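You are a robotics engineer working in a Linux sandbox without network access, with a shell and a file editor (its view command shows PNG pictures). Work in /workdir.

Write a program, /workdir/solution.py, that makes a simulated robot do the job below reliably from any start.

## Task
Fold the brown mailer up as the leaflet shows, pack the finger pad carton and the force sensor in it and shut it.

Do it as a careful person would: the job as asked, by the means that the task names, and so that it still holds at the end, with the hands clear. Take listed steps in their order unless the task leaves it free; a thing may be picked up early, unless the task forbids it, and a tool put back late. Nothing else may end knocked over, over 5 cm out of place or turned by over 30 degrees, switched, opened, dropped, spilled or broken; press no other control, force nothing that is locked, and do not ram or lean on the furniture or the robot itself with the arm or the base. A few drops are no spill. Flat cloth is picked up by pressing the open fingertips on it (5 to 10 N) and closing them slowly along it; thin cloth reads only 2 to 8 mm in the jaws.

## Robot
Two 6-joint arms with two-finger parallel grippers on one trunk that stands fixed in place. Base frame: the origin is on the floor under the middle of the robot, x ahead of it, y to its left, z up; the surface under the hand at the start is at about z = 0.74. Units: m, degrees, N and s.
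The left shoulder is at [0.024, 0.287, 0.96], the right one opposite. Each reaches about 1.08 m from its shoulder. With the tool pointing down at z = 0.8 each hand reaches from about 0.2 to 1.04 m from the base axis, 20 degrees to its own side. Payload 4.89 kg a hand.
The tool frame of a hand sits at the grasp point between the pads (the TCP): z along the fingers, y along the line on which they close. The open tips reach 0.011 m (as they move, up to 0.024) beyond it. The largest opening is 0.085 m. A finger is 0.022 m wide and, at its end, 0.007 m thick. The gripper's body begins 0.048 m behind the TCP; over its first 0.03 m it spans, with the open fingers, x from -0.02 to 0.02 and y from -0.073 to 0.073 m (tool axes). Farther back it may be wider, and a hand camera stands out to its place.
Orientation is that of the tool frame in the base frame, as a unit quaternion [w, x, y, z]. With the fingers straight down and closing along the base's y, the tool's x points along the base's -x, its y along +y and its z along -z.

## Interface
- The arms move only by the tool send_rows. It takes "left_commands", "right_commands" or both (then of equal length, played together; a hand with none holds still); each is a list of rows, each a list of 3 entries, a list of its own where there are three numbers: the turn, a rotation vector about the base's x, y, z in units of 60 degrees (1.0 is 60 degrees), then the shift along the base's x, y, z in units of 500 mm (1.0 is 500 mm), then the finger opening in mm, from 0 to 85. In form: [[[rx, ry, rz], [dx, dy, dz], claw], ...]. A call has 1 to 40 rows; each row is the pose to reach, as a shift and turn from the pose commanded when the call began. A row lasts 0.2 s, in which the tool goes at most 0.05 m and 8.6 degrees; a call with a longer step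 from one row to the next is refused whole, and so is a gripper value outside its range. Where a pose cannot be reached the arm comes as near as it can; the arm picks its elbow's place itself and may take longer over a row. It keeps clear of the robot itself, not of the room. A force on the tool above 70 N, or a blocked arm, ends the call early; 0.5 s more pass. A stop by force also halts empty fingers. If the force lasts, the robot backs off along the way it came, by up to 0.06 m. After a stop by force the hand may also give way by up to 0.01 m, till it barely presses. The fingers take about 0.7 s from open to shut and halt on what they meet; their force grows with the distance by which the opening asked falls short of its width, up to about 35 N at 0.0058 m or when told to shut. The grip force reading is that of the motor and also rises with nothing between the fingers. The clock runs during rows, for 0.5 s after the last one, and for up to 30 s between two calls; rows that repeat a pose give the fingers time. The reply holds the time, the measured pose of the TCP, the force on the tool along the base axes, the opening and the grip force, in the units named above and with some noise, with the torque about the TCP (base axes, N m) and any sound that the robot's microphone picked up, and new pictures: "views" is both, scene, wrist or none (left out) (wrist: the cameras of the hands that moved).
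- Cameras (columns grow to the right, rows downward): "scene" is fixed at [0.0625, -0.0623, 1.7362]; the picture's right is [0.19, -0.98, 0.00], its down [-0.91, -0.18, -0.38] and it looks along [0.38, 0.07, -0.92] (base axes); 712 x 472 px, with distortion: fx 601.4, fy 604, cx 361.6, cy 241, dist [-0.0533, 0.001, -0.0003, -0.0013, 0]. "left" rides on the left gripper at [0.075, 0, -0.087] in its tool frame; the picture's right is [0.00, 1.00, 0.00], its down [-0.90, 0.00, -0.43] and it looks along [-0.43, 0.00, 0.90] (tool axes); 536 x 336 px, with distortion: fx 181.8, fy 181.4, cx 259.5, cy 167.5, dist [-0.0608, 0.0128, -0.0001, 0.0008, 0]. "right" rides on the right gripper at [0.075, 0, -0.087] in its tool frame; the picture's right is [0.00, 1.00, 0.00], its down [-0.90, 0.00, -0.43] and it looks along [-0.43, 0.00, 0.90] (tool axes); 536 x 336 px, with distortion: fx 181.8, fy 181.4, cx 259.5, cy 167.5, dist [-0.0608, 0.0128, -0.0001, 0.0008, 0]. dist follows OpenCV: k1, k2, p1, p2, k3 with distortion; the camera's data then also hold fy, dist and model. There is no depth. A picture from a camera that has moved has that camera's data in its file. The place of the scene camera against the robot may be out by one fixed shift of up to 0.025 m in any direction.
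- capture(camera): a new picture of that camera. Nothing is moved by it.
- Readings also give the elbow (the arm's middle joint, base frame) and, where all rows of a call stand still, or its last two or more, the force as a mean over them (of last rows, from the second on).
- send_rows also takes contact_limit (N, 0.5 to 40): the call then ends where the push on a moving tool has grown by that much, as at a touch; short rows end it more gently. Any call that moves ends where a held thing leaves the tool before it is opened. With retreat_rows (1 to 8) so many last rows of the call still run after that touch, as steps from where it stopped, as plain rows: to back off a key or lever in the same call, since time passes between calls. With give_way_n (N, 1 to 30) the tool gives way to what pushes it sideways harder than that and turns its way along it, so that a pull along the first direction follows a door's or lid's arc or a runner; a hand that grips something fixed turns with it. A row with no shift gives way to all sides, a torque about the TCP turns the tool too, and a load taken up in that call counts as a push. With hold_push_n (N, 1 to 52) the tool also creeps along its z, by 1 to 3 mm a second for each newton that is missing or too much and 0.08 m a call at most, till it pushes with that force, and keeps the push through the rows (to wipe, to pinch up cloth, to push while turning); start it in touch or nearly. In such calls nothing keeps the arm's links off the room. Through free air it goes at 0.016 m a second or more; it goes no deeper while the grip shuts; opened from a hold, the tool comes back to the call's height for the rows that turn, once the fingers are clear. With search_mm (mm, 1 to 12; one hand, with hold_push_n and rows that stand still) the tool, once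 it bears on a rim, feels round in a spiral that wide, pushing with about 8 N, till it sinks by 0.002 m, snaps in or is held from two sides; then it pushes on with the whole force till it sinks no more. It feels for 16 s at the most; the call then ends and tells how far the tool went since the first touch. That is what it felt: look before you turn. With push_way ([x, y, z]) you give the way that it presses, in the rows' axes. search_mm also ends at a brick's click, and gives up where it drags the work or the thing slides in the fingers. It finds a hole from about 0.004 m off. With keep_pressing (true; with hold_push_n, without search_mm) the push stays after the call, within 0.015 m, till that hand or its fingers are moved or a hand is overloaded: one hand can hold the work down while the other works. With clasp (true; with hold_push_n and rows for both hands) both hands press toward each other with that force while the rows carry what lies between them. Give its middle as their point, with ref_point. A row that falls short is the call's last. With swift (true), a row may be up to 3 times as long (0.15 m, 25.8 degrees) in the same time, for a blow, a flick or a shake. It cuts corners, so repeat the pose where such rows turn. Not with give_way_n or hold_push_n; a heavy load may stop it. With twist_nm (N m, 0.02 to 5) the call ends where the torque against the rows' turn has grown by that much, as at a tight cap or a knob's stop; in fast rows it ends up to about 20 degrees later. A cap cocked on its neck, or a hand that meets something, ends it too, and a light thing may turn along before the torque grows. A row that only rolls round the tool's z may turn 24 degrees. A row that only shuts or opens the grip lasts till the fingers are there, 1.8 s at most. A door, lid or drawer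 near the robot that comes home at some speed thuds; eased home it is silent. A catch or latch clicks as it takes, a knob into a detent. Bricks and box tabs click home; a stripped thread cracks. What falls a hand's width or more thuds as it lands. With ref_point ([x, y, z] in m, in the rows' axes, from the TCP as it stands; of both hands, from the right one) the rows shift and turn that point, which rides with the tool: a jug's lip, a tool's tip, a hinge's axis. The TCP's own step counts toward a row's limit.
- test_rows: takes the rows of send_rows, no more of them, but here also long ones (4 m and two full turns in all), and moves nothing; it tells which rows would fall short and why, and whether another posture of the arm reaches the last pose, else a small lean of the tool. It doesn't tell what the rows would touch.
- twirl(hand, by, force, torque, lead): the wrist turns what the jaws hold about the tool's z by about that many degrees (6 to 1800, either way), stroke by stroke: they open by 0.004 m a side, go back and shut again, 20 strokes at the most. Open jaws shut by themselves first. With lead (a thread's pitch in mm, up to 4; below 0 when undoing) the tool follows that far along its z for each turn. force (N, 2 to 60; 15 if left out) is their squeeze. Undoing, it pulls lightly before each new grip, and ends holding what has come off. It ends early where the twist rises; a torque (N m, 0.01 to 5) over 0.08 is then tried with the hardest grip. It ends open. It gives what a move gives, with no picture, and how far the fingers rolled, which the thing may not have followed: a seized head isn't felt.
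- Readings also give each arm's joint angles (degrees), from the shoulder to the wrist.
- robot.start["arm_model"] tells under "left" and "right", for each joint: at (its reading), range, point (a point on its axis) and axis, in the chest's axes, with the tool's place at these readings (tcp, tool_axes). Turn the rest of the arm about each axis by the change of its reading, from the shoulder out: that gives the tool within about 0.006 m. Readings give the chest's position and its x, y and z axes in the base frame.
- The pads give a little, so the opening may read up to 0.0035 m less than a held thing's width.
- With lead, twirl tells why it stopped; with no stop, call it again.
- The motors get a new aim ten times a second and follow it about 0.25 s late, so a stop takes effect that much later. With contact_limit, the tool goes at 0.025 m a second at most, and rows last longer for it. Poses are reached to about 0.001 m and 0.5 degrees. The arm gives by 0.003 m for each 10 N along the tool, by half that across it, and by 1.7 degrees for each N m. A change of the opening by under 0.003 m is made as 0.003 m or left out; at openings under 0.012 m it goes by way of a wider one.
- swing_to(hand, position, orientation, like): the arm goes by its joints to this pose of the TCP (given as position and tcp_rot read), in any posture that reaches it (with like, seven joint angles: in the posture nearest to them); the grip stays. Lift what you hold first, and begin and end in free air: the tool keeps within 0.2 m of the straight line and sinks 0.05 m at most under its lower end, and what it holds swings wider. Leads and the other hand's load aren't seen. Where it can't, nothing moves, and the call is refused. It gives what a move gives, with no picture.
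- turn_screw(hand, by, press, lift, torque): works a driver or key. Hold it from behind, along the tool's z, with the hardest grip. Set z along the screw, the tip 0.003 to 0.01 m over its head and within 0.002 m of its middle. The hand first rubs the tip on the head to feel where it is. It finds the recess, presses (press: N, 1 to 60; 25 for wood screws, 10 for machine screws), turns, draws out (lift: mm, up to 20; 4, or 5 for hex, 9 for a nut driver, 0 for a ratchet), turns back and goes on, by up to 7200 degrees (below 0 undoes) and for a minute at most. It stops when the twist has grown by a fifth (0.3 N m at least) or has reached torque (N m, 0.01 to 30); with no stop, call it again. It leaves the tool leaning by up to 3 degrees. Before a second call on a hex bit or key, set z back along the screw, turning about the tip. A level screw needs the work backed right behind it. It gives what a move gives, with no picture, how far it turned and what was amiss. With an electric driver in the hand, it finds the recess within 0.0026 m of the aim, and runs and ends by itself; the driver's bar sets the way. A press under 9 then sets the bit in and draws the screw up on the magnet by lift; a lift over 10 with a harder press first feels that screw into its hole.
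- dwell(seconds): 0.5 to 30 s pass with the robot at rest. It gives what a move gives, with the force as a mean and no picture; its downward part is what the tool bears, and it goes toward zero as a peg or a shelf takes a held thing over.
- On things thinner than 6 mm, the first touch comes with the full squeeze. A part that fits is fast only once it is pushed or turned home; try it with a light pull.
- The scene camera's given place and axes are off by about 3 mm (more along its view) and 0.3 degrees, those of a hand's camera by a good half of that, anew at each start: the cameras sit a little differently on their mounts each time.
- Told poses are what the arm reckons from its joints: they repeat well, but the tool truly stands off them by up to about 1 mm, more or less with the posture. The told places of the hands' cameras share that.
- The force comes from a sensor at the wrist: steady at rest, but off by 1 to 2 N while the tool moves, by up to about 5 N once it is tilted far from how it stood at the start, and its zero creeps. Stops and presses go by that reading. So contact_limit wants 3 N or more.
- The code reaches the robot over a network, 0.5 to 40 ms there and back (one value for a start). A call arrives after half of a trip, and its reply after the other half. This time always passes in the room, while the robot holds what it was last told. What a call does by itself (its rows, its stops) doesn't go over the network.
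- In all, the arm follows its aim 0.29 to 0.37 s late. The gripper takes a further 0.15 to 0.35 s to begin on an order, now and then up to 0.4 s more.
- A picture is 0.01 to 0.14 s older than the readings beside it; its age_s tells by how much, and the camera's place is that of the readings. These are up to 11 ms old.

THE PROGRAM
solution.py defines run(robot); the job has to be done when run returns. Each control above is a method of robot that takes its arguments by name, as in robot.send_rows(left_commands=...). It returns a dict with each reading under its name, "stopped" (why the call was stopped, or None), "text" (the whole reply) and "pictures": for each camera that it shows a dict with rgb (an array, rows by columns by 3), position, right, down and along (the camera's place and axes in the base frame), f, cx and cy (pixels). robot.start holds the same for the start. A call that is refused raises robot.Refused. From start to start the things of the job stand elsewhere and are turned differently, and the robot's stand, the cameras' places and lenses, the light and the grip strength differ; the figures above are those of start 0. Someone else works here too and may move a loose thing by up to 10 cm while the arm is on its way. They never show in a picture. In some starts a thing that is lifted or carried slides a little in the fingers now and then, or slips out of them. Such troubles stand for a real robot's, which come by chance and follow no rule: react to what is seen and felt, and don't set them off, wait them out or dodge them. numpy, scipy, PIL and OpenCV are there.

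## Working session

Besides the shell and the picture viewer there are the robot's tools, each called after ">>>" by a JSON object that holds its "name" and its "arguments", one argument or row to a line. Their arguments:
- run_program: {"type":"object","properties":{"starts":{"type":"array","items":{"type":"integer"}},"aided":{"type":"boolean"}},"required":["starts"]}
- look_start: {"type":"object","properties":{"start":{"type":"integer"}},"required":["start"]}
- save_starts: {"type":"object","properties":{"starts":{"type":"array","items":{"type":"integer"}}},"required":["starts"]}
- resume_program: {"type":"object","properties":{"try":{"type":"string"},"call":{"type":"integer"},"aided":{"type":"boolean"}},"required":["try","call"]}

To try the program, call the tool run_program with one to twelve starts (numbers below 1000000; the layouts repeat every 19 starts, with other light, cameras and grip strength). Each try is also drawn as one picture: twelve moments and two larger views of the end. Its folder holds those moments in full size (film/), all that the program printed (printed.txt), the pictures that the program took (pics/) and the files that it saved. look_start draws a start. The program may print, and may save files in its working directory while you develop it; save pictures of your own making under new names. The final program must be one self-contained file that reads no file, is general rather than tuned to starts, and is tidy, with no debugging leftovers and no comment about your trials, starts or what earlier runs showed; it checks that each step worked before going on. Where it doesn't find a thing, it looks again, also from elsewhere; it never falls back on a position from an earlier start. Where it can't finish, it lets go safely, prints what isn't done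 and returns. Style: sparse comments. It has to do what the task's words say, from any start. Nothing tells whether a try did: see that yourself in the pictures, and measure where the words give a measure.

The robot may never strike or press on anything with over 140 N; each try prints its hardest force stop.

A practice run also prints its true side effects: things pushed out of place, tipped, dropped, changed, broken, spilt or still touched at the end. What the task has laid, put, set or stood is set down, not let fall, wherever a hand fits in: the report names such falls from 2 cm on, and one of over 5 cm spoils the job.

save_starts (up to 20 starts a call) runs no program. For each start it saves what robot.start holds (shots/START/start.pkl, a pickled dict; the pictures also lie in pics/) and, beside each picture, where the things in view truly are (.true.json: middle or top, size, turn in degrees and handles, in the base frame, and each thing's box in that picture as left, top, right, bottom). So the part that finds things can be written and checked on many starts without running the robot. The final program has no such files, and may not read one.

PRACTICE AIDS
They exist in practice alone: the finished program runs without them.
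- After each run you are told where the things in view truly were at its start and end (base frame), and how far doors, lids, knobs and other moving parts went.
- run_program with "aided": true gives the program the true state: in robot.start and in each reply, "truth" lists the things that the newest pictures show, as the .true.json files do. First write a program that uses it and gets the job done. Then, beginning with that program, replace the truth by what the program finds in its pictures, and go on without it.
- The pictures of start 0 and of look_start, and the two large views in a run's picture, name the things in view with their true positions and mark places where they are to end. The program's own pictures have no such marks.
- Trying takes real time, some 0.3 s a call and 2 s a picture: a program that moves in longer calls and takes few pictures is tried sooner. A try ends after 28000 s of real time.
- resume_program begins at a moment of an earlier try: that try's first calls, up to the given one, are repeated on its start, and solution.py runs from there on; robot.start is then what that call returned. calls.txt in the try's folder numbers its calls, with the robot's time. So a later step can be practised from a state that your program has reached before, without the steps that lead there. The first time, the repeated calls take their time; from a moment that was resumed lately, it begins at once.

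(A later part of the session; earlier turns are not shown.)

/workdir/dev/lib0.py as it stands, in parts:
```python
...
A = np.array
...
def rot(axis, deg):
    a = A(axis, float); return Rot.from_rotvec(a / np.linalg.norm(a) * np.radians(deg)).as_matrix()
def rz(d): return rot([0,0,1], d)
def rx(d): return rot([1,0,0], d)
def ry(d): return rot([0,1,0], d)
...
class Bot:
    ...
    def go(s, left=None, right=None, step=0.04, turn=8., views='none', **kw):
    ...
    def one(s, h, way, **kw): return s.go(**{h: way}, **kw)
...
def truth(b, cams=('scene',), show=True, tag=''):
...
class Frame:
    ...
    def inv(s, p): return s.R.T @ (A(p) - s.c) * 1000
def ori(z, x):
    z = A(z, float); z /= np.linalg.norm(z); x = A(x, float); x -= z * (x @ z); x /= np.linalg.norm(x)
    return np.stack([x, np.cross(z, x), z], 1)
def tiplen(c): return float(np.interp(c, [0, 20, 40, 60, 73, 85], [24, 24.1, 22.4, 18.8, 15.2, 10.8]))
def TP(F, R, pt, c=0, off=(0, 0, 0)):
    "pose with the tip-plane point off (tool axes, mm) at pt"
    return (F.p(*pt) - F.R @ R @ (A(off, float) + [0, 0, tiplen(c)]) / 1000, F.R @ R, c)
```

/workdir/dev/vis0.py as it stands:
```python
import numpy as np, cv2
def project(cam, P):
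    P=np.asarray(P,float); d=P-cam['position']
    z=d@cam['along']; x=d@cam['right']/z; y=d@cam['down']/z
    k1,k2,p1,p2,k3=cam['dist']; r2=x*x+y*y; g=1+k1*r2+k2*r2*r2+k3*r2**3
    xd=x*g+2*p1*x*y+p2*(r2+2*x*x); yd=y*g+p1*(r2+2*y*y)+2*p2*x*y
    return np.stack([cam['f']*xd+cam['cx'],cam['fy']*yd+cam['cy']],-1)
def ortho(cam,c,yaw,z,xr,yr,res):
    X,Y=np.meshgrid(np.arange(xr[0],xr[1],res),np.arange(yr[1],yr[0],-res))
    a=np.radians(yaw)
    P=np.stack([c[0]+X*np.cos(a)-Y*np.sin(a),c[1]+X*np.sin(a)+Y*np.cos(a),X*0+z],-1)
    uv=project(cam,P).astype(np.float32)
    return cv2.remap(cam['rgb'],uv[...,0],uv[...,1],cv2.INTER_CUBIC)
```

View /workdir/v/t.png

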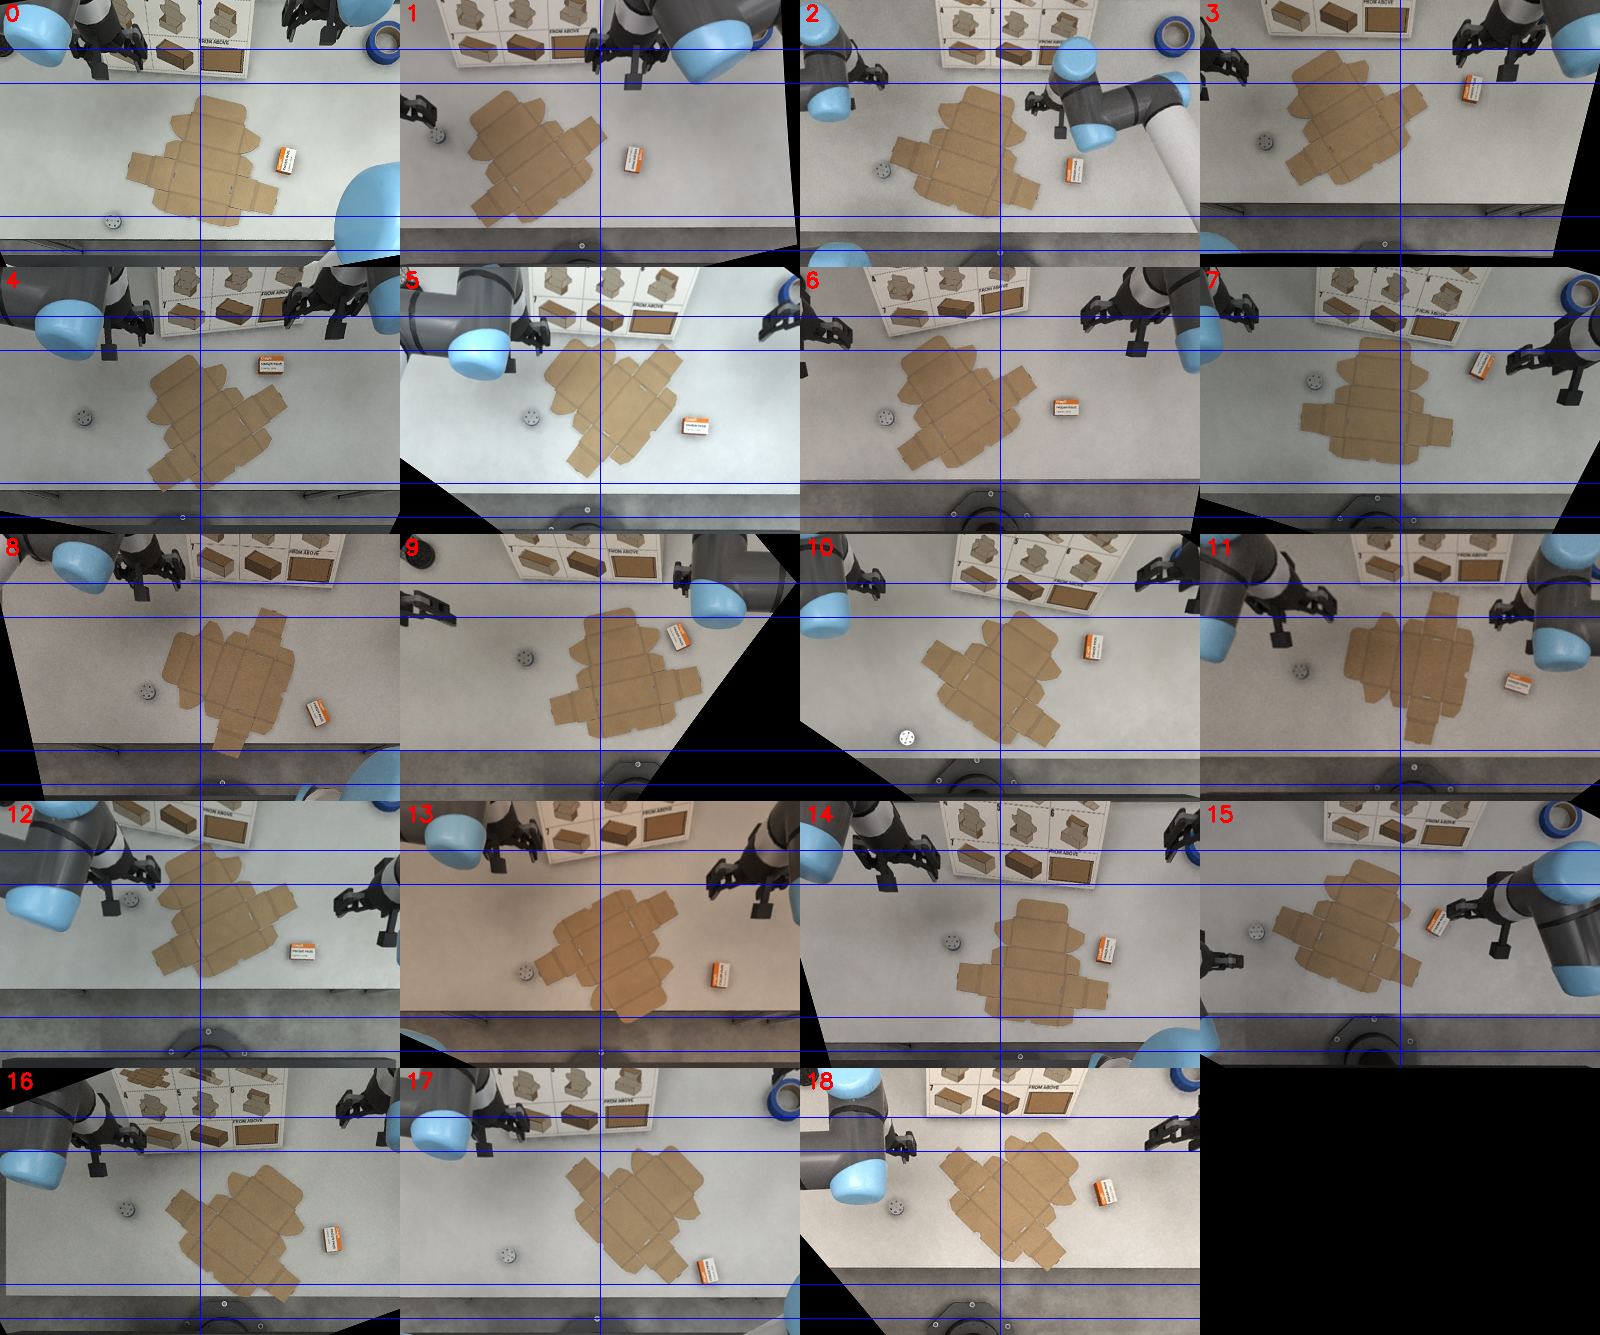

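```bash
cd /workdir; cat > dev/model.py <<'E'
import numpy as np, cv2, pickle, sys, os
sys.path.insert(0, os.path.dirname(__file__))
from lib0 import *
from vis0 import project
from scipy.spatial import ConvexHull
ARM = pickle.load(open('/workdir/shots/0/start.pkl', 'rb'))['arm_model']
CH = A([0, 0, .96]); J = [0, 1, 3, 4, 5, 6]
def fk(h, q):
    m = ARM[h]; R = np.eye(3); t = np.zeros(3); pts = []; axs = []
    for k, j in enumerate(J):
        p = A(m['point'][j]) + CH; a = A(m['axis'][j])
        pts.append(R @ p + t); axs.append(R @ a)
        Rj = rot(a, q[k] - m['at'][j])
        t = R @ (p - Rj @ p) + t; R = R @ Rj
    T = A(m['tool_axes']).T
    u, _, v = np.linalg.svd(T); T = u @ v
    return R @ (A(m['tcp']) + CH) + t, R @ T, A(pts), A(axs)
def q0(h): return A([ARM[h]['at'][j] for j in J])
def qlim(h): return A([ARM[h]['range'][j] for j in J])
def ik(h, p, R, q):
    q = A(q, float)
    for it in range(60):
        p1, R1, pts, axs = fk(h, q)
        e = np.r_[p - p1, Rot.from_matrix(R @ R1.T).as_rotvec() * .3]
        if np.linalg.norm(e) < 1e-5: break
        Jm = np.vstack([np.cross(axs, p1 - pts).T, axs.T * .3])
        dq = np.degrees(np.linalg.solve(Jm.T @ Jm + 1e-5 * np.eye(6), Jm.T @ e))
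        q += dq * min(1, 12 / np.abs(dq).max())
    return q, np.linalg.norm(e)
def box(x, y, z): return A([[a, b, c] for a in x for b in y for c in z], float)
def prism(yz, w): return A([[s * w, y, z] for y, z in yz for s in (-1, 1)], float)
def link(a, b, r, w):
    return prism([(p[0] + r * np.cos(t), p[1] + r * np.sin(t)) for p in (a, b) for t in np.arange(8) * np.pi / 4], w)
def cyl(r, z0, z1): return A([[r * np.cos(t), r * np.sin(t), z] for t in np.arange(12) * np.pi / 6 for z in (z0, z1)])
def gripper(c):
    "convex parts, tool frame, mm"
    h = c / 2; t = tiplen(c); out = {}
    for s, n in ((1, '+'), (-1, '-')):
        M = A([1, s, 1])
        out['pad' + n] = prism([(h, t), (h + 7, t), (h + 10, t - 10), (h + 13, t - 37.5), (h, t - 37.5)], 11) * M
        out['fol' + n] = link((h + 8, t - 42), (h + 25, t - 51), 6, 13.5) * M
        out['out' + n] = link((h + 25, t - 51), (h + 19.6, t - 98), 6.5, 13.5) * M
        out['inn' + n] = link((h + 7.8, t - 44.6), (12.7, -76.6), 6, 19.5) * M
        out['kn' + n] = link((h + 19.6, t - 98), (30.6, -83), 7, 10) * M
    out['palm'] = prism([(-15, -48), (15, -48), (40, -78), (-40, -78)], 20)
    out['base'] = cyl(37.5, -78, -142)
    out['cam'] = (box((-21, 21), (-21, 21), (-23, 0)) @ ry(-25.5).T) + [75, 0, -87]
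    out['arm'] = box((30, 75), (-8, 8), (-125, -105))
    out['w3'] = cyl(40, -142, -200)
    return out
def caps(h, q):
    p, R, P, X = fk(h, q)
    sh = P[1] ; el = P[2]; a = X[1] * (1 if (P[1] - P[0]) @ X[1] > 0 else -1)
    w1, w2 = P[3], P[4]; w3 = p - R[:, 2] * .242
    u = (w3 - w2) / np.linalg.norm(w3 - w2)
    return [(P[0] - [0, 0, .16], P[0], .065), (P[0], sh, .065), (sh, el + a * .13, .058), (el + a * .15, el - a * .03, .058), (el, w1, .045),
            (w1 - a * .04, w2, .045), (w2 - u * .055, w3, .045), (w3 - R[:, 2] * .055, p - R[:, 2] * .145, .045)]
HALF = dict(
    ear=[(89.7, 49), (130, 49), (134, 53), (134, 92), (106, 107), (89.7, 107)],
    wing=[(82, 111), (95, 113), (110, 122), (125, 137), (136.5, 150), (136.5, 173), (82, 192)])
def panels(a):
    "name -> (polygon xy, R, t) mid-plane in mailer frame, mm"
    out = {}
    def add(n, poly, parent, pivot, axis):
        R0, t0 = out[parent][1:] if parent else (np.eye(3), A([0, 0, 1.5]))
        Rj = rot(axis, a.get(n, 0)); pv = A([*pivot, 0.])
        out[n] = (A(poly, float), R0 @ Rj, t0 + R0 @ (pv - Rj @ pv))
    rect = lambda x0, x1, y0, y1: [(x0, y0), (x1, y0), (x1, y1), (x0, y1)]
    add('base', rect(-93.3, 93.3, -46.4, 46.4), None, (0, 0), (1, 0, 0))
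    add('fw', rect(-90, 90, -109.6, -46.4), 'base', (0, -46.4), (-1, 0, 0))
    add('bw', rect(-90, 90, 46.4, 109.3), 'base', (0, 46.4), (1, 0, 0))
    add('l', rect(-82.5, 82.5, 109.3, 199.1), 'bw', (0, 109.3), (1, 0, 0))
    add('tf', [(-78, 199.1), (78, 199.1), (78, 236), (72, 250), (58, 255.5), (-58, 255.5), (-72, 250), (-78, 236)], 'l', (0, 199.1), (1, 0, 0))
    for s, n in ((1, 'r'), (-1, 'l')):
        ax = (0, -s, 0)
        add(n + 'fe', A(HALF['ear']) * [s, -1], 'fw', (s * 89.7, 0), ax)
        add(n + 'be', A(HALF['ear']) * [s, 1], 'bw', (s * 89.7, 0), ax)
        add(n + 'lw', A(HALF['wing']) * [s, 1], 'l', (s * 82, 0), ax)
        add(n + 'ow', A(rect(93.3, 156.3, -48, 48)) * [s, 1], 'base', (s * 93.3, 0), ax)
        add(n + 'wt', A(rect(156.3, 163.1, -44, 44)) * [s, 1], n + 'ow', (s * 156.3, 0), ax)
        add(n + 'iw', A([(163.1, -44), (225, -41), (225, 41), (163.1, 44)]) * [s, 1], n + 'wt', (s * 163.1, 0), ax)
    return out
def slab(pn): 
    poly, R, t = pn
    return A([[x, y, z] for x, y in poly for z in (-1.5, 1.5)]) @ R.T + t
def cdist(P, Q):
    "signed distance of convex sets (approx outside)"
    D = (P[:, None] - Q[None]).reshape(-1, 3)
    return ConvexHull(D, qhull_options='QJ').equations[:, 3].max()
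def segd(a, b, c, d):
    t = np.linspace(0, 1, 14)[:, None]
    return np.linalg.norm((a + (b - a) * t)[:, None] - (c + (d - c) * t)[None], axis=2).min()
def gworld(F, pose):
    p, R, c = pose
    return {n: (v @ R.T + (p - F.c) * 1000) @ F.R for n, v in gripper(c).items()}
def near(G, S, lim):
    out = {}
    for n, v in G.items():
        for m, w in S.items():
            gap = np.maximum(v.min(0) - w.max(0), w.min(0) - v.max(0)).max()
            if gap > lim: continue
            d = cdist(v, w)
            if d < lim and (m not in out or d < out[m][1]): out[m] = (n, round(d))
    return out
def solids(F, ang, edge=None):
    S = {n: slab(p) for n, p in panels(ang).items()}
    S['table'] = box((-600, 600), (-145, 600), (-30, 0))
    S['leaflet'] = A([[x, y, z] for x in (-400, 400) for y, z in ((285, 0), (478, 265), (500, 0))], float)
    return S
QS = {}
def check(F, poses, ang, lim=4, tag='', pr=True):
    S = solids(F, ang); res = []; C = {}; G = {}
    for h, pose in poses.items():
        q, e = ik(h, pose[0], pose[1], QS.get(h, q0(h))); QS[h] = q
        L = qlim(h); mg = np.minimum(q - L[:, 0], L[:, 1] - q)
        G[h] = gworld(F, pose); C[h] = caps(h, q)
        low = min(min(a[2], b[2]) - r for a, b, r in C[h][4:]) - .74
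        lf = min(min((F.inv(x) - [0, 285, 0]) @ A([0, -.81, .59]) for x in (a, b)) - r * 1000 for a, b, r in C[h][3:])
        body = min(min(np.hypot(max(x[0] - .14, 0), max(x[2] - .80, 0)) for x in (a, b)) - r for a, b, r in C[h][4:])
        own = min(segd(a, b, c, d) - r - s for a, b, r in C[h][5:] for c, d, s in C[h][:3])
        res.append(f"{h[0]}: q={q.round().astype(int).tolist()}" + (' IKFAIL' if e > 1e-3 else '') + (f' LIM{mg.min():.0f}' if mg.min() < 8 else '') + (f' low{low*1000:.0f}' if low < .03 else '') + (f' leaf{lf:.0f}' if lf < 30 else '') + (f' body{body*1000:.0f}' if body < .05 else '') + (f' own{own*1000:.0f}' if own < .04 else '') + ' ' + ' '.join(f'{m}:{n}{d:+d}' for m, (n, d) in near(G[h], S, lim).items()))
    if len(poses) == 2:
        d = min(segd(a, b, c, d) - r - s for a, b, r in C['left'] for c, d, s in C['right'])
        g = near(G['left'], G['right'], 40)
        res.append(f"arms {d*1000:.0f} " + (str(min(((v[1], v[0], k) for k, v in g.items()))) if g else ''))
    if pr: print(tag, ' | '.join(res))
    return G, C
def render(F, poses, ang, view=(-60, 25), scale=1.1, centre=(0, 20, 70), size=(520, 420)):
    az, el = np.radians(view)
    d = A([np.cos(az) * np.cos(el), np.sin(az) * np.cos(el), np.sin(el)]); r = np.cross([0, 0, 1], d); r /= np.linalg.norm(r); u = np.cross(d, r)
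    items = [(slab(p), (110, 160, 205)) for p in panels(ang).values()]
    for h, pose in poses.items():
        items += [(v, (170, 110, 90) if h == 'left' else (100, 150, 100)) for v in gworld(F, pose).values()]
    im = np.full((size[1], size[0], 3), 255, np.uint8); zb = np.full((size[1], size[0]), -1e9)
    Y, X = np.mgrid[:size[1], :size[0]]
    for v, col in items:
        w = v - centre; S = np.c_[w @ r * scale + size[0] / 2, -w @ u * scale + size[1] / 2, w @ d * scale]
        H = ConvexHull(S, qhull_options='QJ')
        for sx, eq in zip(H.simplices, H.equations):
            if eq[2] < 1e-3: continue
            m = np.zeros(zb.shape, np.uint8); cv2.fillConvexPoly(m, (S[sx, :2] * 16).astype(np.int32), 1, shift=4)
            ys, xs = np.nonzero(m)
            z = np.clip(-(eq[0] * xs + eq[1] * ys + eq[3]) / eq[2], S[sx, 2].min(), S[sx, 2].max()); k = z > zb[ys, xs]
            zb[ys[k], xs[k]] = z[k]; im[ys[k], xs[k]] = A(col) * (.75 + .4 * eq[:3] @ A([.35, -.7, .6]))
    return im
E
python3 - <<'E'
import sys; sys.path.insert(0,'/workdir/dev')
from model import *
p=pickle.load(open('runs/002_start0/e1.pkl','rb'))
out=[]
for k,c in ((10,85),(11,0)):
    cam=dict(p[k]); cam.update(position=A([75,0,-87.]),right=A([0,1,0.]),down=A([-.9026,0,-.4306]),along=A([-.4306,0,.9026]))
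    im=cv2.resize(cv2.convertScaleAbs(cam['rgb'][:,:,::-1],alpha=2.2),None,fx=3,fy=3,interpolation=cv2.INTER_CUBIC)
    for n,v in gripper(c).items():
        if n.endswith('+') or n=='palm':
            uv=project(cam,v)*3+1
            cv2.polylines(im,[cv2.convexHull(uv.astype(np.int32))],True,(0,0,255),1)
    out.append(im[520:])
cv2.imwrite('v/t.png',np.vstack(out))
E
```

```text
(no output)
```

View /workdir/v/t.png

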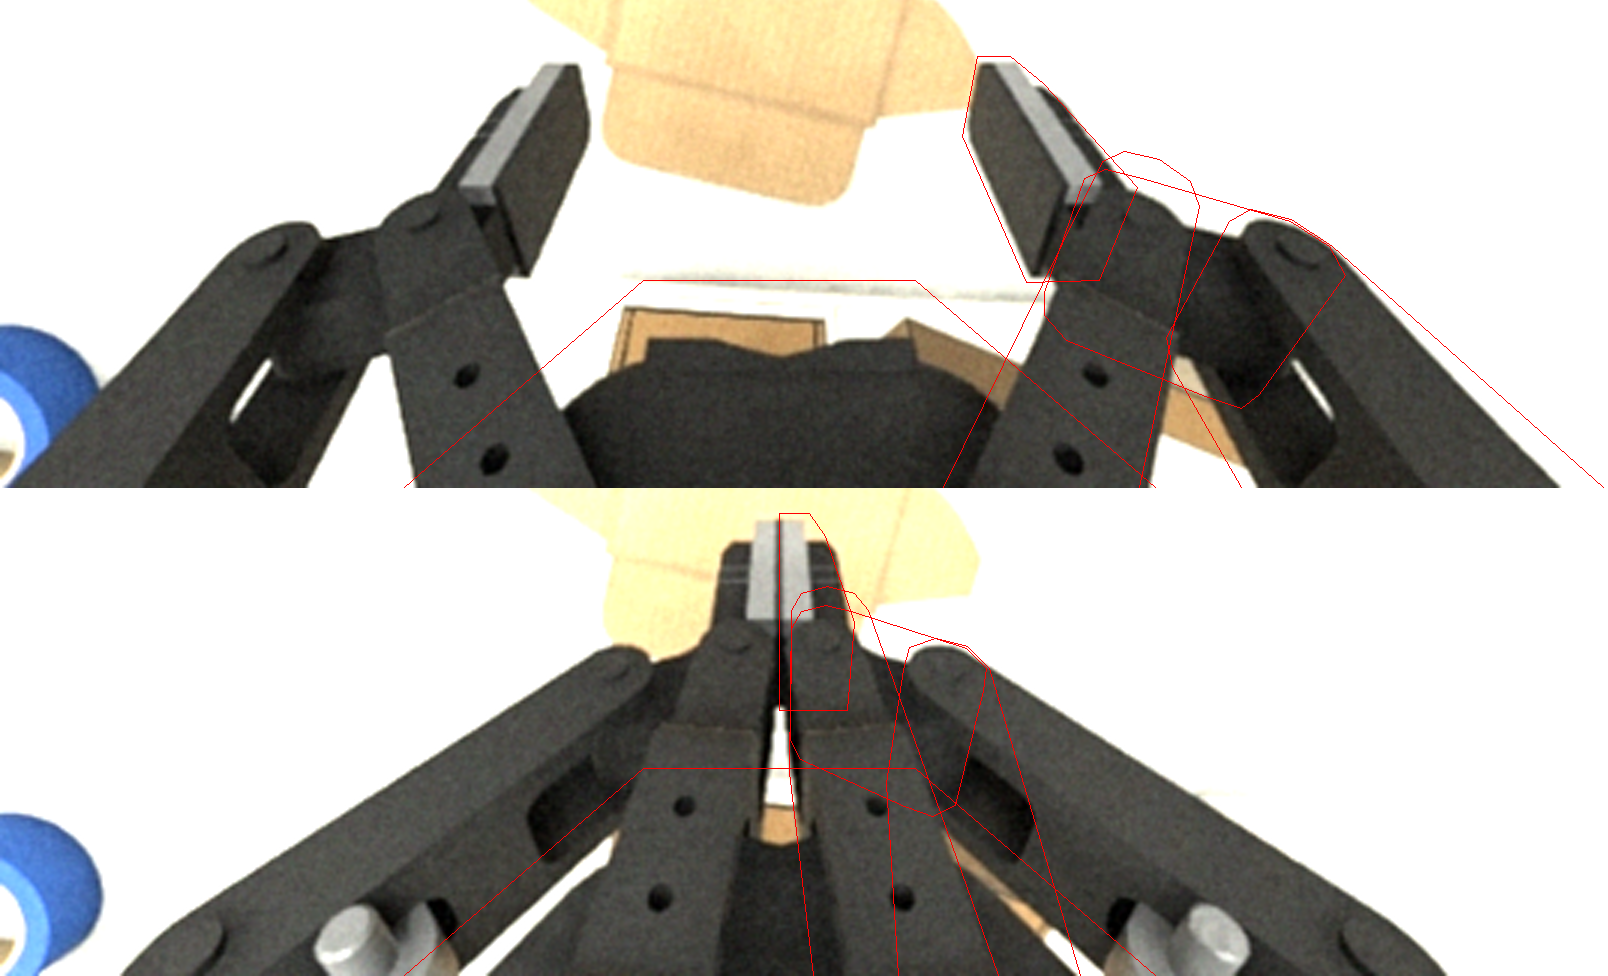

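```bash
cd /workdir; python3 - <<'E'
s=open('dev/model.py').read()
s=s.replace("prism([(-15, -48), (15, -48), (40, -78), (-40, -78)], 20)","prism([(-20, -62), (20, -62), (40, -78), (-40, -78)], 22)")
s=s.replace("link((h + 7.8, t - 44.6), (12.7, -76.6), 6, 19.5) * M","np.vstack([link((h + 7.8, t - 44.6), (12.7, -76.6), 6, 14), link((12.7, -76.6), (12.7, -76.6), 6, 19.5)]) * M")
s=s.replace("cyl(37.5, -78, -142)","np.vstack([cyl(37.5, -85, -142), cyl(28, -68, -69)])")
open('dev/model.py','w').write(s)
E
cat > dev/job1.py <<'E'
X_, Y_, Z_ = np.eye(3)
def sind(a): return np.sin(np.radians(a))
def cosd(a): return np.cos(np.radians(a))
def tool(lean=0, toward=(0, 0), cam=(0, -1)):
    "tool axes; the wrist leans by lean degrees toward a level direction, camera on side cam"
    t = A([*toward, 0.]); t = t / (np.linalg.norm(t) or 1)
    R = ori([0, 0, -1], [*cam, 0])
    return rot(np.cross(Z_, t), lean) @ R if lean else R
def reach(R, n, c=0):
    "how far the fingertips' outline stands out from their middle along n"
    return 11 * abs(R[:, 0] @ n) + (c / 2 + 7) * abs(R[:, 1] @ n)
class Job(Bot):
    def at(s, R, pt, c=0): return TP(s.F, R, pt, c)
    def tip(s, h, c=None):
        p, R = s.pose(h); return s.F.inv(p + R[:, 2] * tiplen(s.claw[h] if c is None else c) / 1000)
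    def fm(s, h): return s.F.R.T @ A(s.last.get(h + '_mean force', s.last[h + '_contact_force']))
    def look(s, cams=('scene',), tag='', frame=True):
        th = truth(s, cams, True, tag); s.th = th
        if frame and 'brown mailer' in th:
            m = th['brown mailer']; pv = dict(fw=(0, -46.4), bw=(0, 46.4), low=(-93.3, 0), row=(93.3, 0), l=(0, 109.3), tf=(0, 199.1), lwt=(-156.3, 0), rwt=(156.3, 0), liw=(-163.1, 0), riw=(163.1, 0))
            P, Q = [(0, 0)], [m['centre'][:2]]
            for k, t in th.items():
                n = ''.join(w[0] for w in k.split())
                if n in pv and 'pivot' in t and t['pivot'][2] < .7425: P.append(pv[n]); Q.append(t['pivot'][:2])
            P = A(P) / 1000; Q = A(Q); a, b = P - P.mean(0), Q - Q.mean(0)
            yaw = np.degrees(np.arctan2((a[:, 0] * b[:, 1] - a[:, 1] * b[:, 0]).sum(), (a * b).sum())) if len(P) > 1 else m['yaw']
            yaw = np.clip(yaw, m['yaw'] - .5, m['yaw'] + .5)
            s.F = Frame(Q.mean(0) - rz(yaw)[:2, :2] @ P.mean(0), yaw)
        return th
    def home(s, h, c=0):
        sg = -1 if h == 'left' else 1
        return s.at(tool(), (sg * 290, -10, 200), c)
    def up(s, h, z):
        p = s.cmd[h][0].copy(); p[2] = max(p[2], .74 + z / 1000); return (p, None)
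    def press(s, h, R, x, y, c, n=25, over=60):
        s.one(h, [s.at(R, (x, y, over), c), s.at(R, (x, y, 8 + reach(R, Z_, c)), c)])
        s.one(h, [(None, None)] * 6, hold_push_n=n, push_way=[0, 0, -1], keep_pressing=True)
        print('press', s.tip(h).round(1), s.fm(h).round(1))
    def slide(s, h, to, yaw):
        F0 = s.F; F1 = Frame(to, yaw); R = tool()
        s.one(h, [s.at(R, (0, 20, 100), 70), s.at(R, (0, 20, 8), 70)])
        s.one(h, [(None, None)] * 4, hold_push_n=12)
        z = s.tip(h)[2]; s.F = F1
        s.one(h, [s.at(R, (0, 20, z), 70)], step=.01, turn=3, hold_push_n=12)
        print('slid', s.tip(h).round(1), s.fm(h).round(1))
        s.one(h, [s.up(h, 100)])
    def pry(s, h, edge, way, length, cam, top=45, c=60):
        "lift a flat flap by its edge"
        way = A([*way, 0.]); edge = A([*edge, 0.])
        R = tool(5, -way[:2], cam); across = rot(np.cross(Z_, -way), 5) @ way
        def pad(d, z): return s.at(R, edge + way * d + Z_ * z + across * c / 2, c)
        def cur(): p = s.tip(h) - across * c / 2 - edge; return p @ way, p[2]
        s.one(h, [pad(-7, 60), pad(-7, 6)])
        s.one(h, [pad(-7, -3)], step=.002, contact_limit=3)
        z0 = cur()[1] - .1
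        s.one(h, [pad(-3, z0)] * 3); f0 = s.fm(h); d = -2
        while d < 8:
            s.one(h, [pad(d, z0)] * 4); f = s.fm(h) - f0
            print('  pry', d, np.round(cur(), 1), f.round(1))
            if -f @ way > 4: break
            d += 1 if -f @ way > 1 else 1.5
        r = length - d
        s.one(h, [pad(length - r * cosd(a), z0 + r * sind(a)) for a in np.arange(2, top + 1, 2)] + [(None, None)] * 3)
        print('  top', np.round(cur(), 1), (s.fm(h) - f0).round(1))
        s.look((h,), 'held', False)
        dd, z = length - r * cosd(top), r * sind(top)
        s.one(h, [pad(dd - 12, z + 6), pad(-12, z + 15), pad(-12, 70)], step=.01)
        s.look((h,), 'pried', False)
    def arc(s, R, pivot, out, nrm, r, a, c=0):
        "fingertips on the outside of a flap folded by a; out: along the flat flap, nrm: its inside"
        u = A(out) * cosd(a) + A(nrm) * sind(a); n = A(nrm) * cosd(a) - A(out) * sind(a)
        return s.at(R, A(pivot) + u * r - n * (1.5 + reach(R, n, c)), c)
E
cat > dev/chk.py <<'E'
import sys; sys.path.insert(0,'/workdir/dev')
from model import *
exec(open('/workdir/dev/job1.py').read())
def mk(x0):
    s=Job.__new__(Job); s.F=Frame((x0,0),-90); QS.clear(); return s
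E
python3 - <<'E'
exec(open('/workdir/dev/chk.py').read())
for x0 in (.365,.525):
    s=mk(x0); F=s.F
    H=s.at(tool(15,(1,-.5)),(40,-15,12),60)
    H=s.at(tool(20,(0,-1)),(35,-15,7),60)
    H=s.at(tool(25,(1,0),(1,0)),(60,0,8),60)
    check(F,dict(right=H,left=s.at(tool(5,(0,1),(-1,0)),(-20,226,3),60)),{},tag='pry tuck')
    for lean,pt,ang in ((15,(-20,262,3),dict(tf=20)),(20,(-20,235,20),dict(tf=50)),(30,(-20,190,90),dict(bw=30,l=15,tf=25)),(25,(-20,100,165),dict(bw=65,l=15,tf=20))):
        check(F,dict(right=H,left=s.at(tool(lean,(0,1),(-1,0)),pt)),ang,tag='plough')
    check(F,dict(right=H,left=s.at(tool(5,(0,-1),(-1,0)),(-50,-80,3),60)),dict(bw=58,tf=20),tag='pry front')
    check(F,dict(right=H,left=s.at(tool(15,(0,-1),(-1,0)),(-50,-112,3))),dict(bw=58,tf=20,fw=20),tag='front')
    check(F,dict(right=H,left=s.at(tool(15,(0,-1),(-1,0)),(-50,-65,45))),dict(bw=58,tf=20,fw=80),tag='front')
    H=s.at(tool(8,(1,0),(1,0)),(175,0,4),60)
    for a,lean in ((58,35),(90,35),(110,20),(130,0)):
        check(F,dict(right=H,left=s.arc(tool(lean,(0,1),(-1,0)),(0,46.4,1.5),Y_,Z_,85,a)),dict(bw=a,tf=20,fw=58),tag='back over')
    for a,lean in ((90,25),(130,0)):
        check(F,dict(right=H,left=s.arc(tool(lean,(0,-1),(-1,0)),(25,-46.4,1.5),-Y_,Z_,50,a)),dict(bw=90,tf=20,fw=a),tag='front over')
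E
```

```text
pry tuck r: q=[19, 24, 141, 174, 67, -69] base:pad++0 table:pad++3 | l: q=[25, 42, 91, 128, 88, -66] tf:pad++0 table:pad++0 l:pad-+3 | arms 177 
plough r: q=[19, 24, 141, 174, 67, -69] base:pad++0 table:pad++3 | l: q=[22, 48, 76, 110, 84, -69] table:pad++1 tf:pad-+3 | arms 222 
plough r: q=[19, 24, 141, 174, 67, -69] base:pad++0 table:pad++3 | l: q=[22, 47, 76, 104, 83, -69] tf:pad--5 | arms 227 
plough r: q=[19, 24, 141, 174, 67, -69] base:pad++0 table:pad++3 | l: q=[22, 43, 72, 87, 79, -71] tf:out-+3 | arms 232 
plough r: q=[19, 24, 141, 174, 67, -69] base:pad++0 table:pad++3 | l: q=[26, 26, 87, 91, 79, -66]  | arms 176 
pry front r: q=[19, 24, 141, 174, 67, -69] base:pad++0 table:pad++3 | l: q=[43, 20, 137, 161, 93, -47] base:pad++3 fw:pad-+0 table:pad-+0 | arms 113 
front r: q=[19, 24, 141, 174, 67, -69] base:pad++0 table:pad++3 | l: q=[51, 21, 142, 172, 102, -40] fw:pad++0 table:pad-+1 | arms 148 
front r: q=[19, 24, 141, 174, 67, -69] base:pad++0 table:pad++3 fw:out+-8 rfe:out+-8 | l: q=[46, 14, 138, 163, 101, -45] fw:pad++0 | arms 126 
back over r: q=[13, 16, 145, 163, 82, -77] rwt:pad-+3 riw:pad+-1 table:pad++2 | l: q=[26, 39, 83, 90, 75, -68] l:fol--10 tf:palm-14 | arms 191 
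back over r: q=[13, 16, 145, 163, 82, -77] rwt:pad-+3 riw:pad+-1 table:pad++2 | l: q=[28, 34, 90, 92, 75, -67] l:pad-+0 | arms 164 
back over r: q=[13, 16, 145, 163, 82, -77] rwt:pad-+3 riw:pad+-1 table:pad++2 | l: q=[32, 24, 104, 111, 80, -60] l:pad-+0 | arms 132 
back over r: q=[13, 16, 145, 163, 82, -77] rwt:pad-+3 riw:pad+-1 table:pad++2 | l: q=[39, 18, 119, 137, 90, -51] l:pad-+0 | arms 116 
front over r: q=[13, 16, 145, 163, 82, -77] rwt:pad-+3 riw:pad+-1 table:pad++2 | l: q=[56, 23, 129, 166, 111, -37] fw:pad++0 | arms 125 
front over r: q=[13, 16, 145, 163, 82, -77] rwt:pad-+3 riw:pad+-1 table:pad++2 | l: q=[43, 22, 118, 141, 90, -47] fw:pad++0 | arms 89 
pry tuck r: q=[14, 32, 120, 158, 66, -75] base:pad++0 table:pad++3 | l: q=[20, 57, 60, 112, 88, -70] tf:pad++0 table:pad++0 l:pad-+3 | arms 165 
plough r: q=[14, 32, 120, 158, 66, -75] base:pad++0 table:pad++3 | l: q=[18, 70, 32, 87, 85, -73] table:pad++1 tf:pad-+3 | arms 213 
plough r: q=[14, 32, 120, 158, 66, -75] base:pad++0 table:pad++3 | l: q=[18, 69, 32, 81, 84, -73] tf:pad--5 | arms 219 
plough r: q=[14, 32, 120, 158, 66, -75] base:pad++0 table:pad++3 | l: q=[18, 68, 24, 63, 81, -74] tf:out-+3 | arms 232 
plough r: q=[14, 32, 120, 158, 66, -75] base:pad++0 table:pad++3 | l: q=[21, 45, 56, 78, 81, -71]  | arms 176 
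pry front r: q=[14, 32, 120, 158, 66, -75] base:pad++0 table:pad++3 | l: q=[31, 28, 121, 154, 93, -59] base:pad++3 fw:pad-+0 table:pad-+0 | arms 113 
front r: q=[14, 32, 120, 158, 66, -75] base:pad++0 table:pad++3 | l: q=[36, 27, 130, 169, 99, -55] fw:pad++0 table:pad-+1 | arms 148 
front r: q=[14, 32, 120, 158, 66, -75] base:pad++0 table:pad++3 fw:out+-8 rfe:out+-8 | l: q=[33, 23, 124, 160, 98, -58] fw:pad++0 | arms 126 
back over r: q=[9, 27, 123, 151, 82, -81] rwt:pad-+3 riw:pad+-1 table:pad++2 | l: q=[21, 58, 48, 73, 78, -72] l:fol--10 tf:palm-14 | arms 191 
back over r: q=[9, 27, 123, 151, 82, -81] rwt:pad-+3 riw:pad+-1 table:pad++2 | l: q=[22, 50, 59, 77, 77, -71] l:pad-+0 | arms 164 
back over r: q=[9, 27, 123, 151, 82, -81] rwt:pad-+3 riw:pad+-1 table:pad++2 | l: q=[25, 38, 80, 100, 82, -66] l:pad-+0 | arms 132 
back over r: q=[9, 27, 123, 151, 82, -81] rwt:pad-+3 riw:pad+-1 table:pad++2 | l: q=[30, 30, 100, 130, 90, -60] l:pad-+0 | arms 116 
front over r: q=[9, 27, 123, 151, 82, -81] rwt:pad-+3 riw:pad+-1 table:pad++2 | l: q=[42, 30, 117, 166, 106, -51] fw:pad++0 | arms 117 
front over r: q=[9, 27, 123, 151, 82, -81] rwt:pad-+3 riw:pad+-1 table:pad++2 | l: q=[33, 33, 100, 133, 90, -57] fw:pad++0 | arms 89 
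```

```bash
cd /workdir; cat > dev/job2.py <<'E'
def s_place(s, x0):
    s.look()
    s.go(left=[s.home('left')], right=[s.home('right')])
    s.slide('left', (x0, 0), -90)
    s.go(left=[s.home('left')])
    s.look()
def s_back1(s):
    s.press('right', tool(), 50, 0, 60, over=120)
    s.one('left', [s.at(tool(5, (0, 1), (-1, 0)), (-30, 200, 150), 60)])
    s.pry('left', (-25, 255.5), (0, -1), 56.4, (-1, 0))
    T = lambda lean, y, z: s.at(tool(lean, (0, 1), (-1, 0)), (-15, y, z))
    s.one('left', [T(15, 268, 70), T(15, 268, 70), T(15, 268, 5)])
    for w in (T(15, 250, 8), T(20, 235, 25), T(25, 215, 60), T(30, 180, 105), T(30, 130, 145), T(25, 75, 170), T(20, 45, 175)):
        s.one('left', [w], step=.008, turn=3); print(s.tip('left').round(), s.fm('left').round(1)); s.look(('scene',), '', False)
    s.one('left', [T(30, 130, 170), T(30, 200, 230)], step=.02)
    s.look(('scene',), 'back1')
def s_front1(s):
    s.go(left=[s.at(tool(5, (0, -1), (-1, 0)), (-220, 100, 230), 60), s.at(tool(5, (0, -1), (-1, 0)), (-150, -80, 150), 60)])
    s.pry('left', (-45, -109.6), (0, 1), 63.2, (-1, 0))
    T = lambda lean, y, z: s.at(tool(lean, (-.6, -1), (-1, 0)), (-50, y, z))
    s.one('left', [T(18, -124, 70), T(18, -124, 70), T(18, -124, 7)])
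    for w in (T(18, -105, 9), T(18, -85, 22), T(18, -70, 38), T(18, -56, 48)):
        s.one('left', [w], step=.005, turn=3); print(s.tip('left').round(), s.fm('left').round(1)); s.look(('scene',), '', False)
    s.one('left', [T(18, -100, 50), T(18, -100, 100)], step=.02)
    s.look(('scene',), 'front1')
def run(robot):
    s = Job(robot)
    s_place(s, .405); s_back1(s); s_front1(s)
E
cat dev/lib0.py dev/job1.py dev/job2.py > solution.py
```

```text
(no output)
```

>>> {"name": "run_program", "arguments": {
  "starts": [7],
  "aided": true
}}

```text
start 7: the program ran to its end; ended at 92 s after 65 calls; force stops 0; side effects: spares mailer is still touched; picture: runs/013_start7/film.png
truly, at the start (base frame, m): brown mailer middle [0.472, 0.091, 0.741], turned -96.0 degrees; finger pad carton middle [0.645, -0.217, 0.749], turned 154.0 degrees; brown mailer inside top [0.476, 0.091, 0.743], turned -96.0 degrees; force sensor middle [0.596, 0.273, 0.749], turned 17.0 degrees; brown mailer right inner wall middle [0.451, -0.102, 0.741], turned to -0.0 degrees (shut 90.0, open 0.0); brown mailer right wall top middle [0.454, -0.068, 0.741], turned to -0.0 degrees (shut 90.0, open 0.0); brown mailer right back ear middle [0.536, -0.027, 0.741], turned to 0.0 degrees (shut 90.0, open 0.0); brown mailer right outer wall middle [0.458, -0.033, 0.741], turned to -0.0 degrees (shut 90.0, open 0.0); brown mailer right lid wing middle [0.613, -0.03, 0.741], turned to 0.0 degrees (shut 90.0, open 0.0); brown mailer left inner wall middle [0.493, 0.284, 0.741], turned to -0.0 degrees (shut 90.0, open 0.0); brown mailer left wall top middle [0.489, 0.25, 0.741], turned to -0.0 degrees (shut 90.0, open 0.0); brown mailer right front ear middle [0.384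, -0.01, 0.741], turned to -0.0 degrees (shut 90.0, open 0.0); brown mailer left back ear middle [0.56, 0.192, 0.741], turned to 0.0 degrees (shut 90.0, open 0.0); brown mailer left outer wall middle [0.485, 0.215, 0.741], turned to -0.0 degrees (shut 90.0, open 0.0); brown mailer left lid wing middle [0.636, 0.178, 0.741], turned to 0.0 degrees (shut 90.0, open 0.0); pen pot middle [0.848, 0.63, 0.789], turned -90.0 degrees
truly, at the end (base frame, m): brown mailer middle [0.466, 0.081, 0.741], turned -95.0 degrees; finger pad carton middle [0.645, -0.217, 0.749], turned 154.0 degrees; brown mailer inside top [0.47, 0.081, 0.743], turned -95.0 degrees; force sensor middle [0.596, 0.273, 0.749], turned 17.0 degrees; brown mailer right outer wall middle [0.455, -0.043, 0.742], turned to 0.1 degrees (shut 90.0, open 0.0); brown mailer back wall middle [0.544, 0.075, 0.742], turned to 0.1 degrees (shut 90.0, open 0.0); brown mailer front wall middle [0.389, 0.088, 0.742], turned to 0.0 degrees (shut 90.0, open 0.0); brown mailer right back ear middle [0.533, -0.035, 0.742], turned to 0.1 degrees (shut 90.0, open 0.0); brown mailer right front ear middle [0.38, -0.022, 0.742], turned to 0.1 degrees (shut 90.0, open 0.0); brown mailer right wall top middle [0.452, -0.078, 0.742], turned to -0.0 degrees (shut 90.0, open 0.0); brown mailer left front ear middle [0.399, 0.198, 0.742], turned to 0.0 degrees (shut 90.0, open 0.0); brown mailer right inner wall middle [0.449, -0.112, 0.742], turned to -0.0 degrees (shut 90.0, open 0.0); brown mailer lid middle [0.62, 0.068, 0.742], turned to -0.1 degrees (shut 90.0, open 0.0); brown mailer right lid wing middle [0.61, -0.036, 0.742], turned to 0.0 degrees (shut 90.0, open 0.0); brown mailer left outer wall middle [0.477, 0.206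, 0.742], turned to 0.1 degrees (shut 90.0, open 0.0); brown mailer left back ear middle [0.552, 0.184, 0.742], turned to 0.0 degrees (shut 90.0, open 0.0)
truly, parts that move: brown mailer right inner wall turns from 90 (shut) to 0 (open) degrees: -0 at the start, -0 to -0 on the way, -0 at the end; brown mailer right wall top turns from 90 (shut) to 0 (open) degrees: -0 at the start, -0 to -0 on the way, -0 at the end; brown mailer right back ear turns from 90 (shut) to 0 (open) degrees: 0 at the start, 0 to 0.1 on the way, 0.1 at the end; brown mailer right outer wall turns from 90 (shut) to 0 (open) degrees: -0 at the start, -0 to 0.1 on the way, 0.1 at the end; brown mailer right lid wing turns from 90 (shut) to 0 (open) degrees: 0 at the start, 0 to 0 on the way, 0 at the end; brown mailer left inner wall turns from 90 (shut) to 0 (open) degrees: -0 at the start, -0 to -0 on the way, -0 at the end; brown mailer left wall top turns from 90 (shut) to 0 (open) degrees: -0 at the start, -0 to -0 on the way, 0 at the end; brown mailer right front ear turns from 90 (shut) to 0 (open) degrees: -0 at the start, -0 to 0.1 on the way, 0.1 at the end
 T ([0.472, 0.091, 0.741], -96.0, 0) {}
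STOP stopped in row 4 (left hand): the held thing left the tool; the comman
slid [-74.9  78.6   3.7] [ 0.7 -0.3  1.9]
 T ([0.465, 0.081, 0.742], -95.0, 0) {}
press [48.8  0.6  1.5] [ 1.5 -3.1 17.7]
STOP stopped in row 5 (left hand): the force on the tool changed by as much
  pry -2 [-3.1  1.2] [-0.1 -0.1 -0.1]
  pry -0.5 [-1.1  1.2] [-0.2 -0.2 -0.2]
  pry 1.0 [-0.2  0.7] [0.1 1.1 0.4]
  pry 2.0 [0.1 0.9] [-1.5  3.9 -0.2]
  pry 3.0 [0.5 1.4] [-1.7  5.4 -0.5]
SHORT left 0.008
  top [11.  41.9] [-3.5 16.2  3.4]
held T ([0.464, 0.081, 0.741], -95.0, 0) {'tf': 16.1, 'l': 10.8}
pried T ([0.464, 0.081, 0.741], -95.0, 0) {'tf': 2.4}
[-15. 251.   8.] [ 0.  -0.2 -0.1]
 T ([0.465, 0.081, 0.741], -95.0, 0) {'tf': 2.4}
[-16. 236.  25.] [-0.6 -0.7 -0.3]
 T ([0.465, 0.081, 0.741], -95.0, 0) {'tf': 2.4}
[-15. 215.  60.] [-0.2 -0.9  0. ]
 T ([0.465, 0.081, 0.741], -95.0, 0) {'tf': 2.4}
[-15. 180. 105.] [-0.4 -0.8 -0.7]
 T ([0.465, 0.081, 0.741], -95.0, 0) {'tf': 2.4}
[-15. 131. 145.] [-0.1 -0.5 -0.5]
 T ([0.465, 0.081, 0.741], -95.0, 0) {}
[-15.  76. 170.] [-0.5 -0.8  0. ]
 T ([0.465, 0.081, 0.741], -95.0, 0) {}
[-15.  46. 175.] [-0.3 -0.1  0.2]
 T ([0.465, 0.081, 0.741], -95.0, 0) {}
back1 T ([0.465, 0.081, 0.741], -95.0, 0) {}
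STOP stopped in row 5 (left hand): the force on the tool changed by as much
  pry -2 [-2.4  0.7] [-0.9 -1.2  2. ]
  pry -1 [-1.2  0.7] [-0.8 -0.7  1. ]
  pry 0.5 [0.4 0.8] [-0.  -0.4  0.1]
  pry 2.0 [0.9 0.5] [-1.4 -2.9  2.3]
  pry 3.0 [1.7 0.8] [-0.8 -3.9  0.8]
  pry 4.0 [2.  0.7] [-2.2 -5.6  1. ]
  top [20.2 41.6] [-0.1 -0.1 -0.7]
held T ([0.466, 0.081, 0.741], -95.0, 0) {}
pried T ([0.466, 0.081, 0.741], -95.0, 0) {}
[ -50. -105.    9.] [-0.6  0.   0.5]
 T ([0.466, 0.081, 0.741], -95.0, 0) {}
[-50. -85.  21.] [-0.   0.4 -0.3]
 T ([0.466, 0.081, 0.741], -95.0, 0) {}
[-50. -70.  38.] [-0.5  0.2 -0.5]
 T ([0.466, 0.081, 0.741], -95.0, 0) {}
[-51. -56.  48.] [-0.8 -0.3  0.3]
 T ([0.466, 0.081, 0.741], -95.0, 0) {}
front1 T ([0.466, 0.081, 0.741], -95.0, 0) {}
```

```bash
cd /workdir; sed -n 1,20p runs/013_start7/calls.txt | tr '\n' ';'; cat > dev/e4.py <<'E'
def run(robot):
    s = Job(robot)
    s.look(); h = 'left'
    s.go(left=[s.home('left')], right=[s.home('right')])
    R = tool(); F1 = Frame((.405, 0), -90)
    s.one(h, [s.at(R, (0, 20, 100), 70), s.at(R, (0, 20, 8), 70)])
    s.one(h, [s.at(R, (0, 20, 0), 70)], step=.002, contact_limit=3)
    z = s.tip(h)[2]; print(z)
    s.one(h, [s.at(R, (0, 20, z - 4), 70)] * 4); print(s.fm(h), s.last['left_opening'])
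    s.F = F1
    s.one(h, [s.at(R, (0, 20, z - 4), 70)], step=.01, turn=3); print(s.fm(h), s.last['stopped'])
    s.one(h, [s.up(h, 100)])
    s.go(left=[s.home('left')])
    s.look()
    s.press('right', tool(), 50, 0, 60, over=120)
    edge = A([-45, -109.6, 0]); way = Y_
    for name, R, c, off in (('side', tool(), 0, -way * 11), ('pad', tool(3, (0, -1), (-1, 0)), 80, rx(3) @ way * 40), ('side', tool(), 0, -way * 11)):
        def pad(d, z): return s.at(R, edge + way * d + Z_ * z + off, c)
        def cur(): p = s.tip(h) - off - edge; return p @ way, p[2]
        s.one(h, [pad(-7, 80), pad(-7, 80), pad(-7, 6)])
        s.one(h, [pad(-7, -3)], step=.002, contact_limit=3)
        z0 = cur()[1] - .4
        s.one(h, [pad(-2, z0)] * 3); print(name, np.round(cur(), 1), s.fm(h).round(1))
        W = (s.F.R @ way).tolist()
        s.one(h, [(None, None)] * 8, hold_push_n=6, push_way=W); print(np.round(cur(), 1), s.fm(h).round(1))
        for dz in (3, 5, 5):
            s.one(h, [(s.cmd[h][0] + Z_ * dz / 1000, None)], step=.001, hold_push_n=6, push_way=W); print(np.round(cur(), 1), s.fm(h).round(1))
            s.look((h,), '', False)
        s.one(h, [pad(-12, 20)])
E
cat dev/lib0.py dev/job1.py dev/e4.py > solution.py
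```

```text
1 0.0 s capture;2 1.8 s send_rows;3 4.7 s send_rows;4 6.9 s send_rows;5 8.1 s send_rows;6 9.5 s send_rows;7 11.6 s send_rows;8 11.6 s capture;9 14.3 s send_rows;10 16.2 s send_rows;11 19.3 s send_rows;12 21.0 s send_rows;13 22.6 s send_rows;14 23.9 s send_rows;15 25.4 s send_rows;16 27.0 s send_rows;17 28.5 s send_rows;18 30.0 s send_rows;19 31.5 s send_rows;20 37.2 s send_rows;
```

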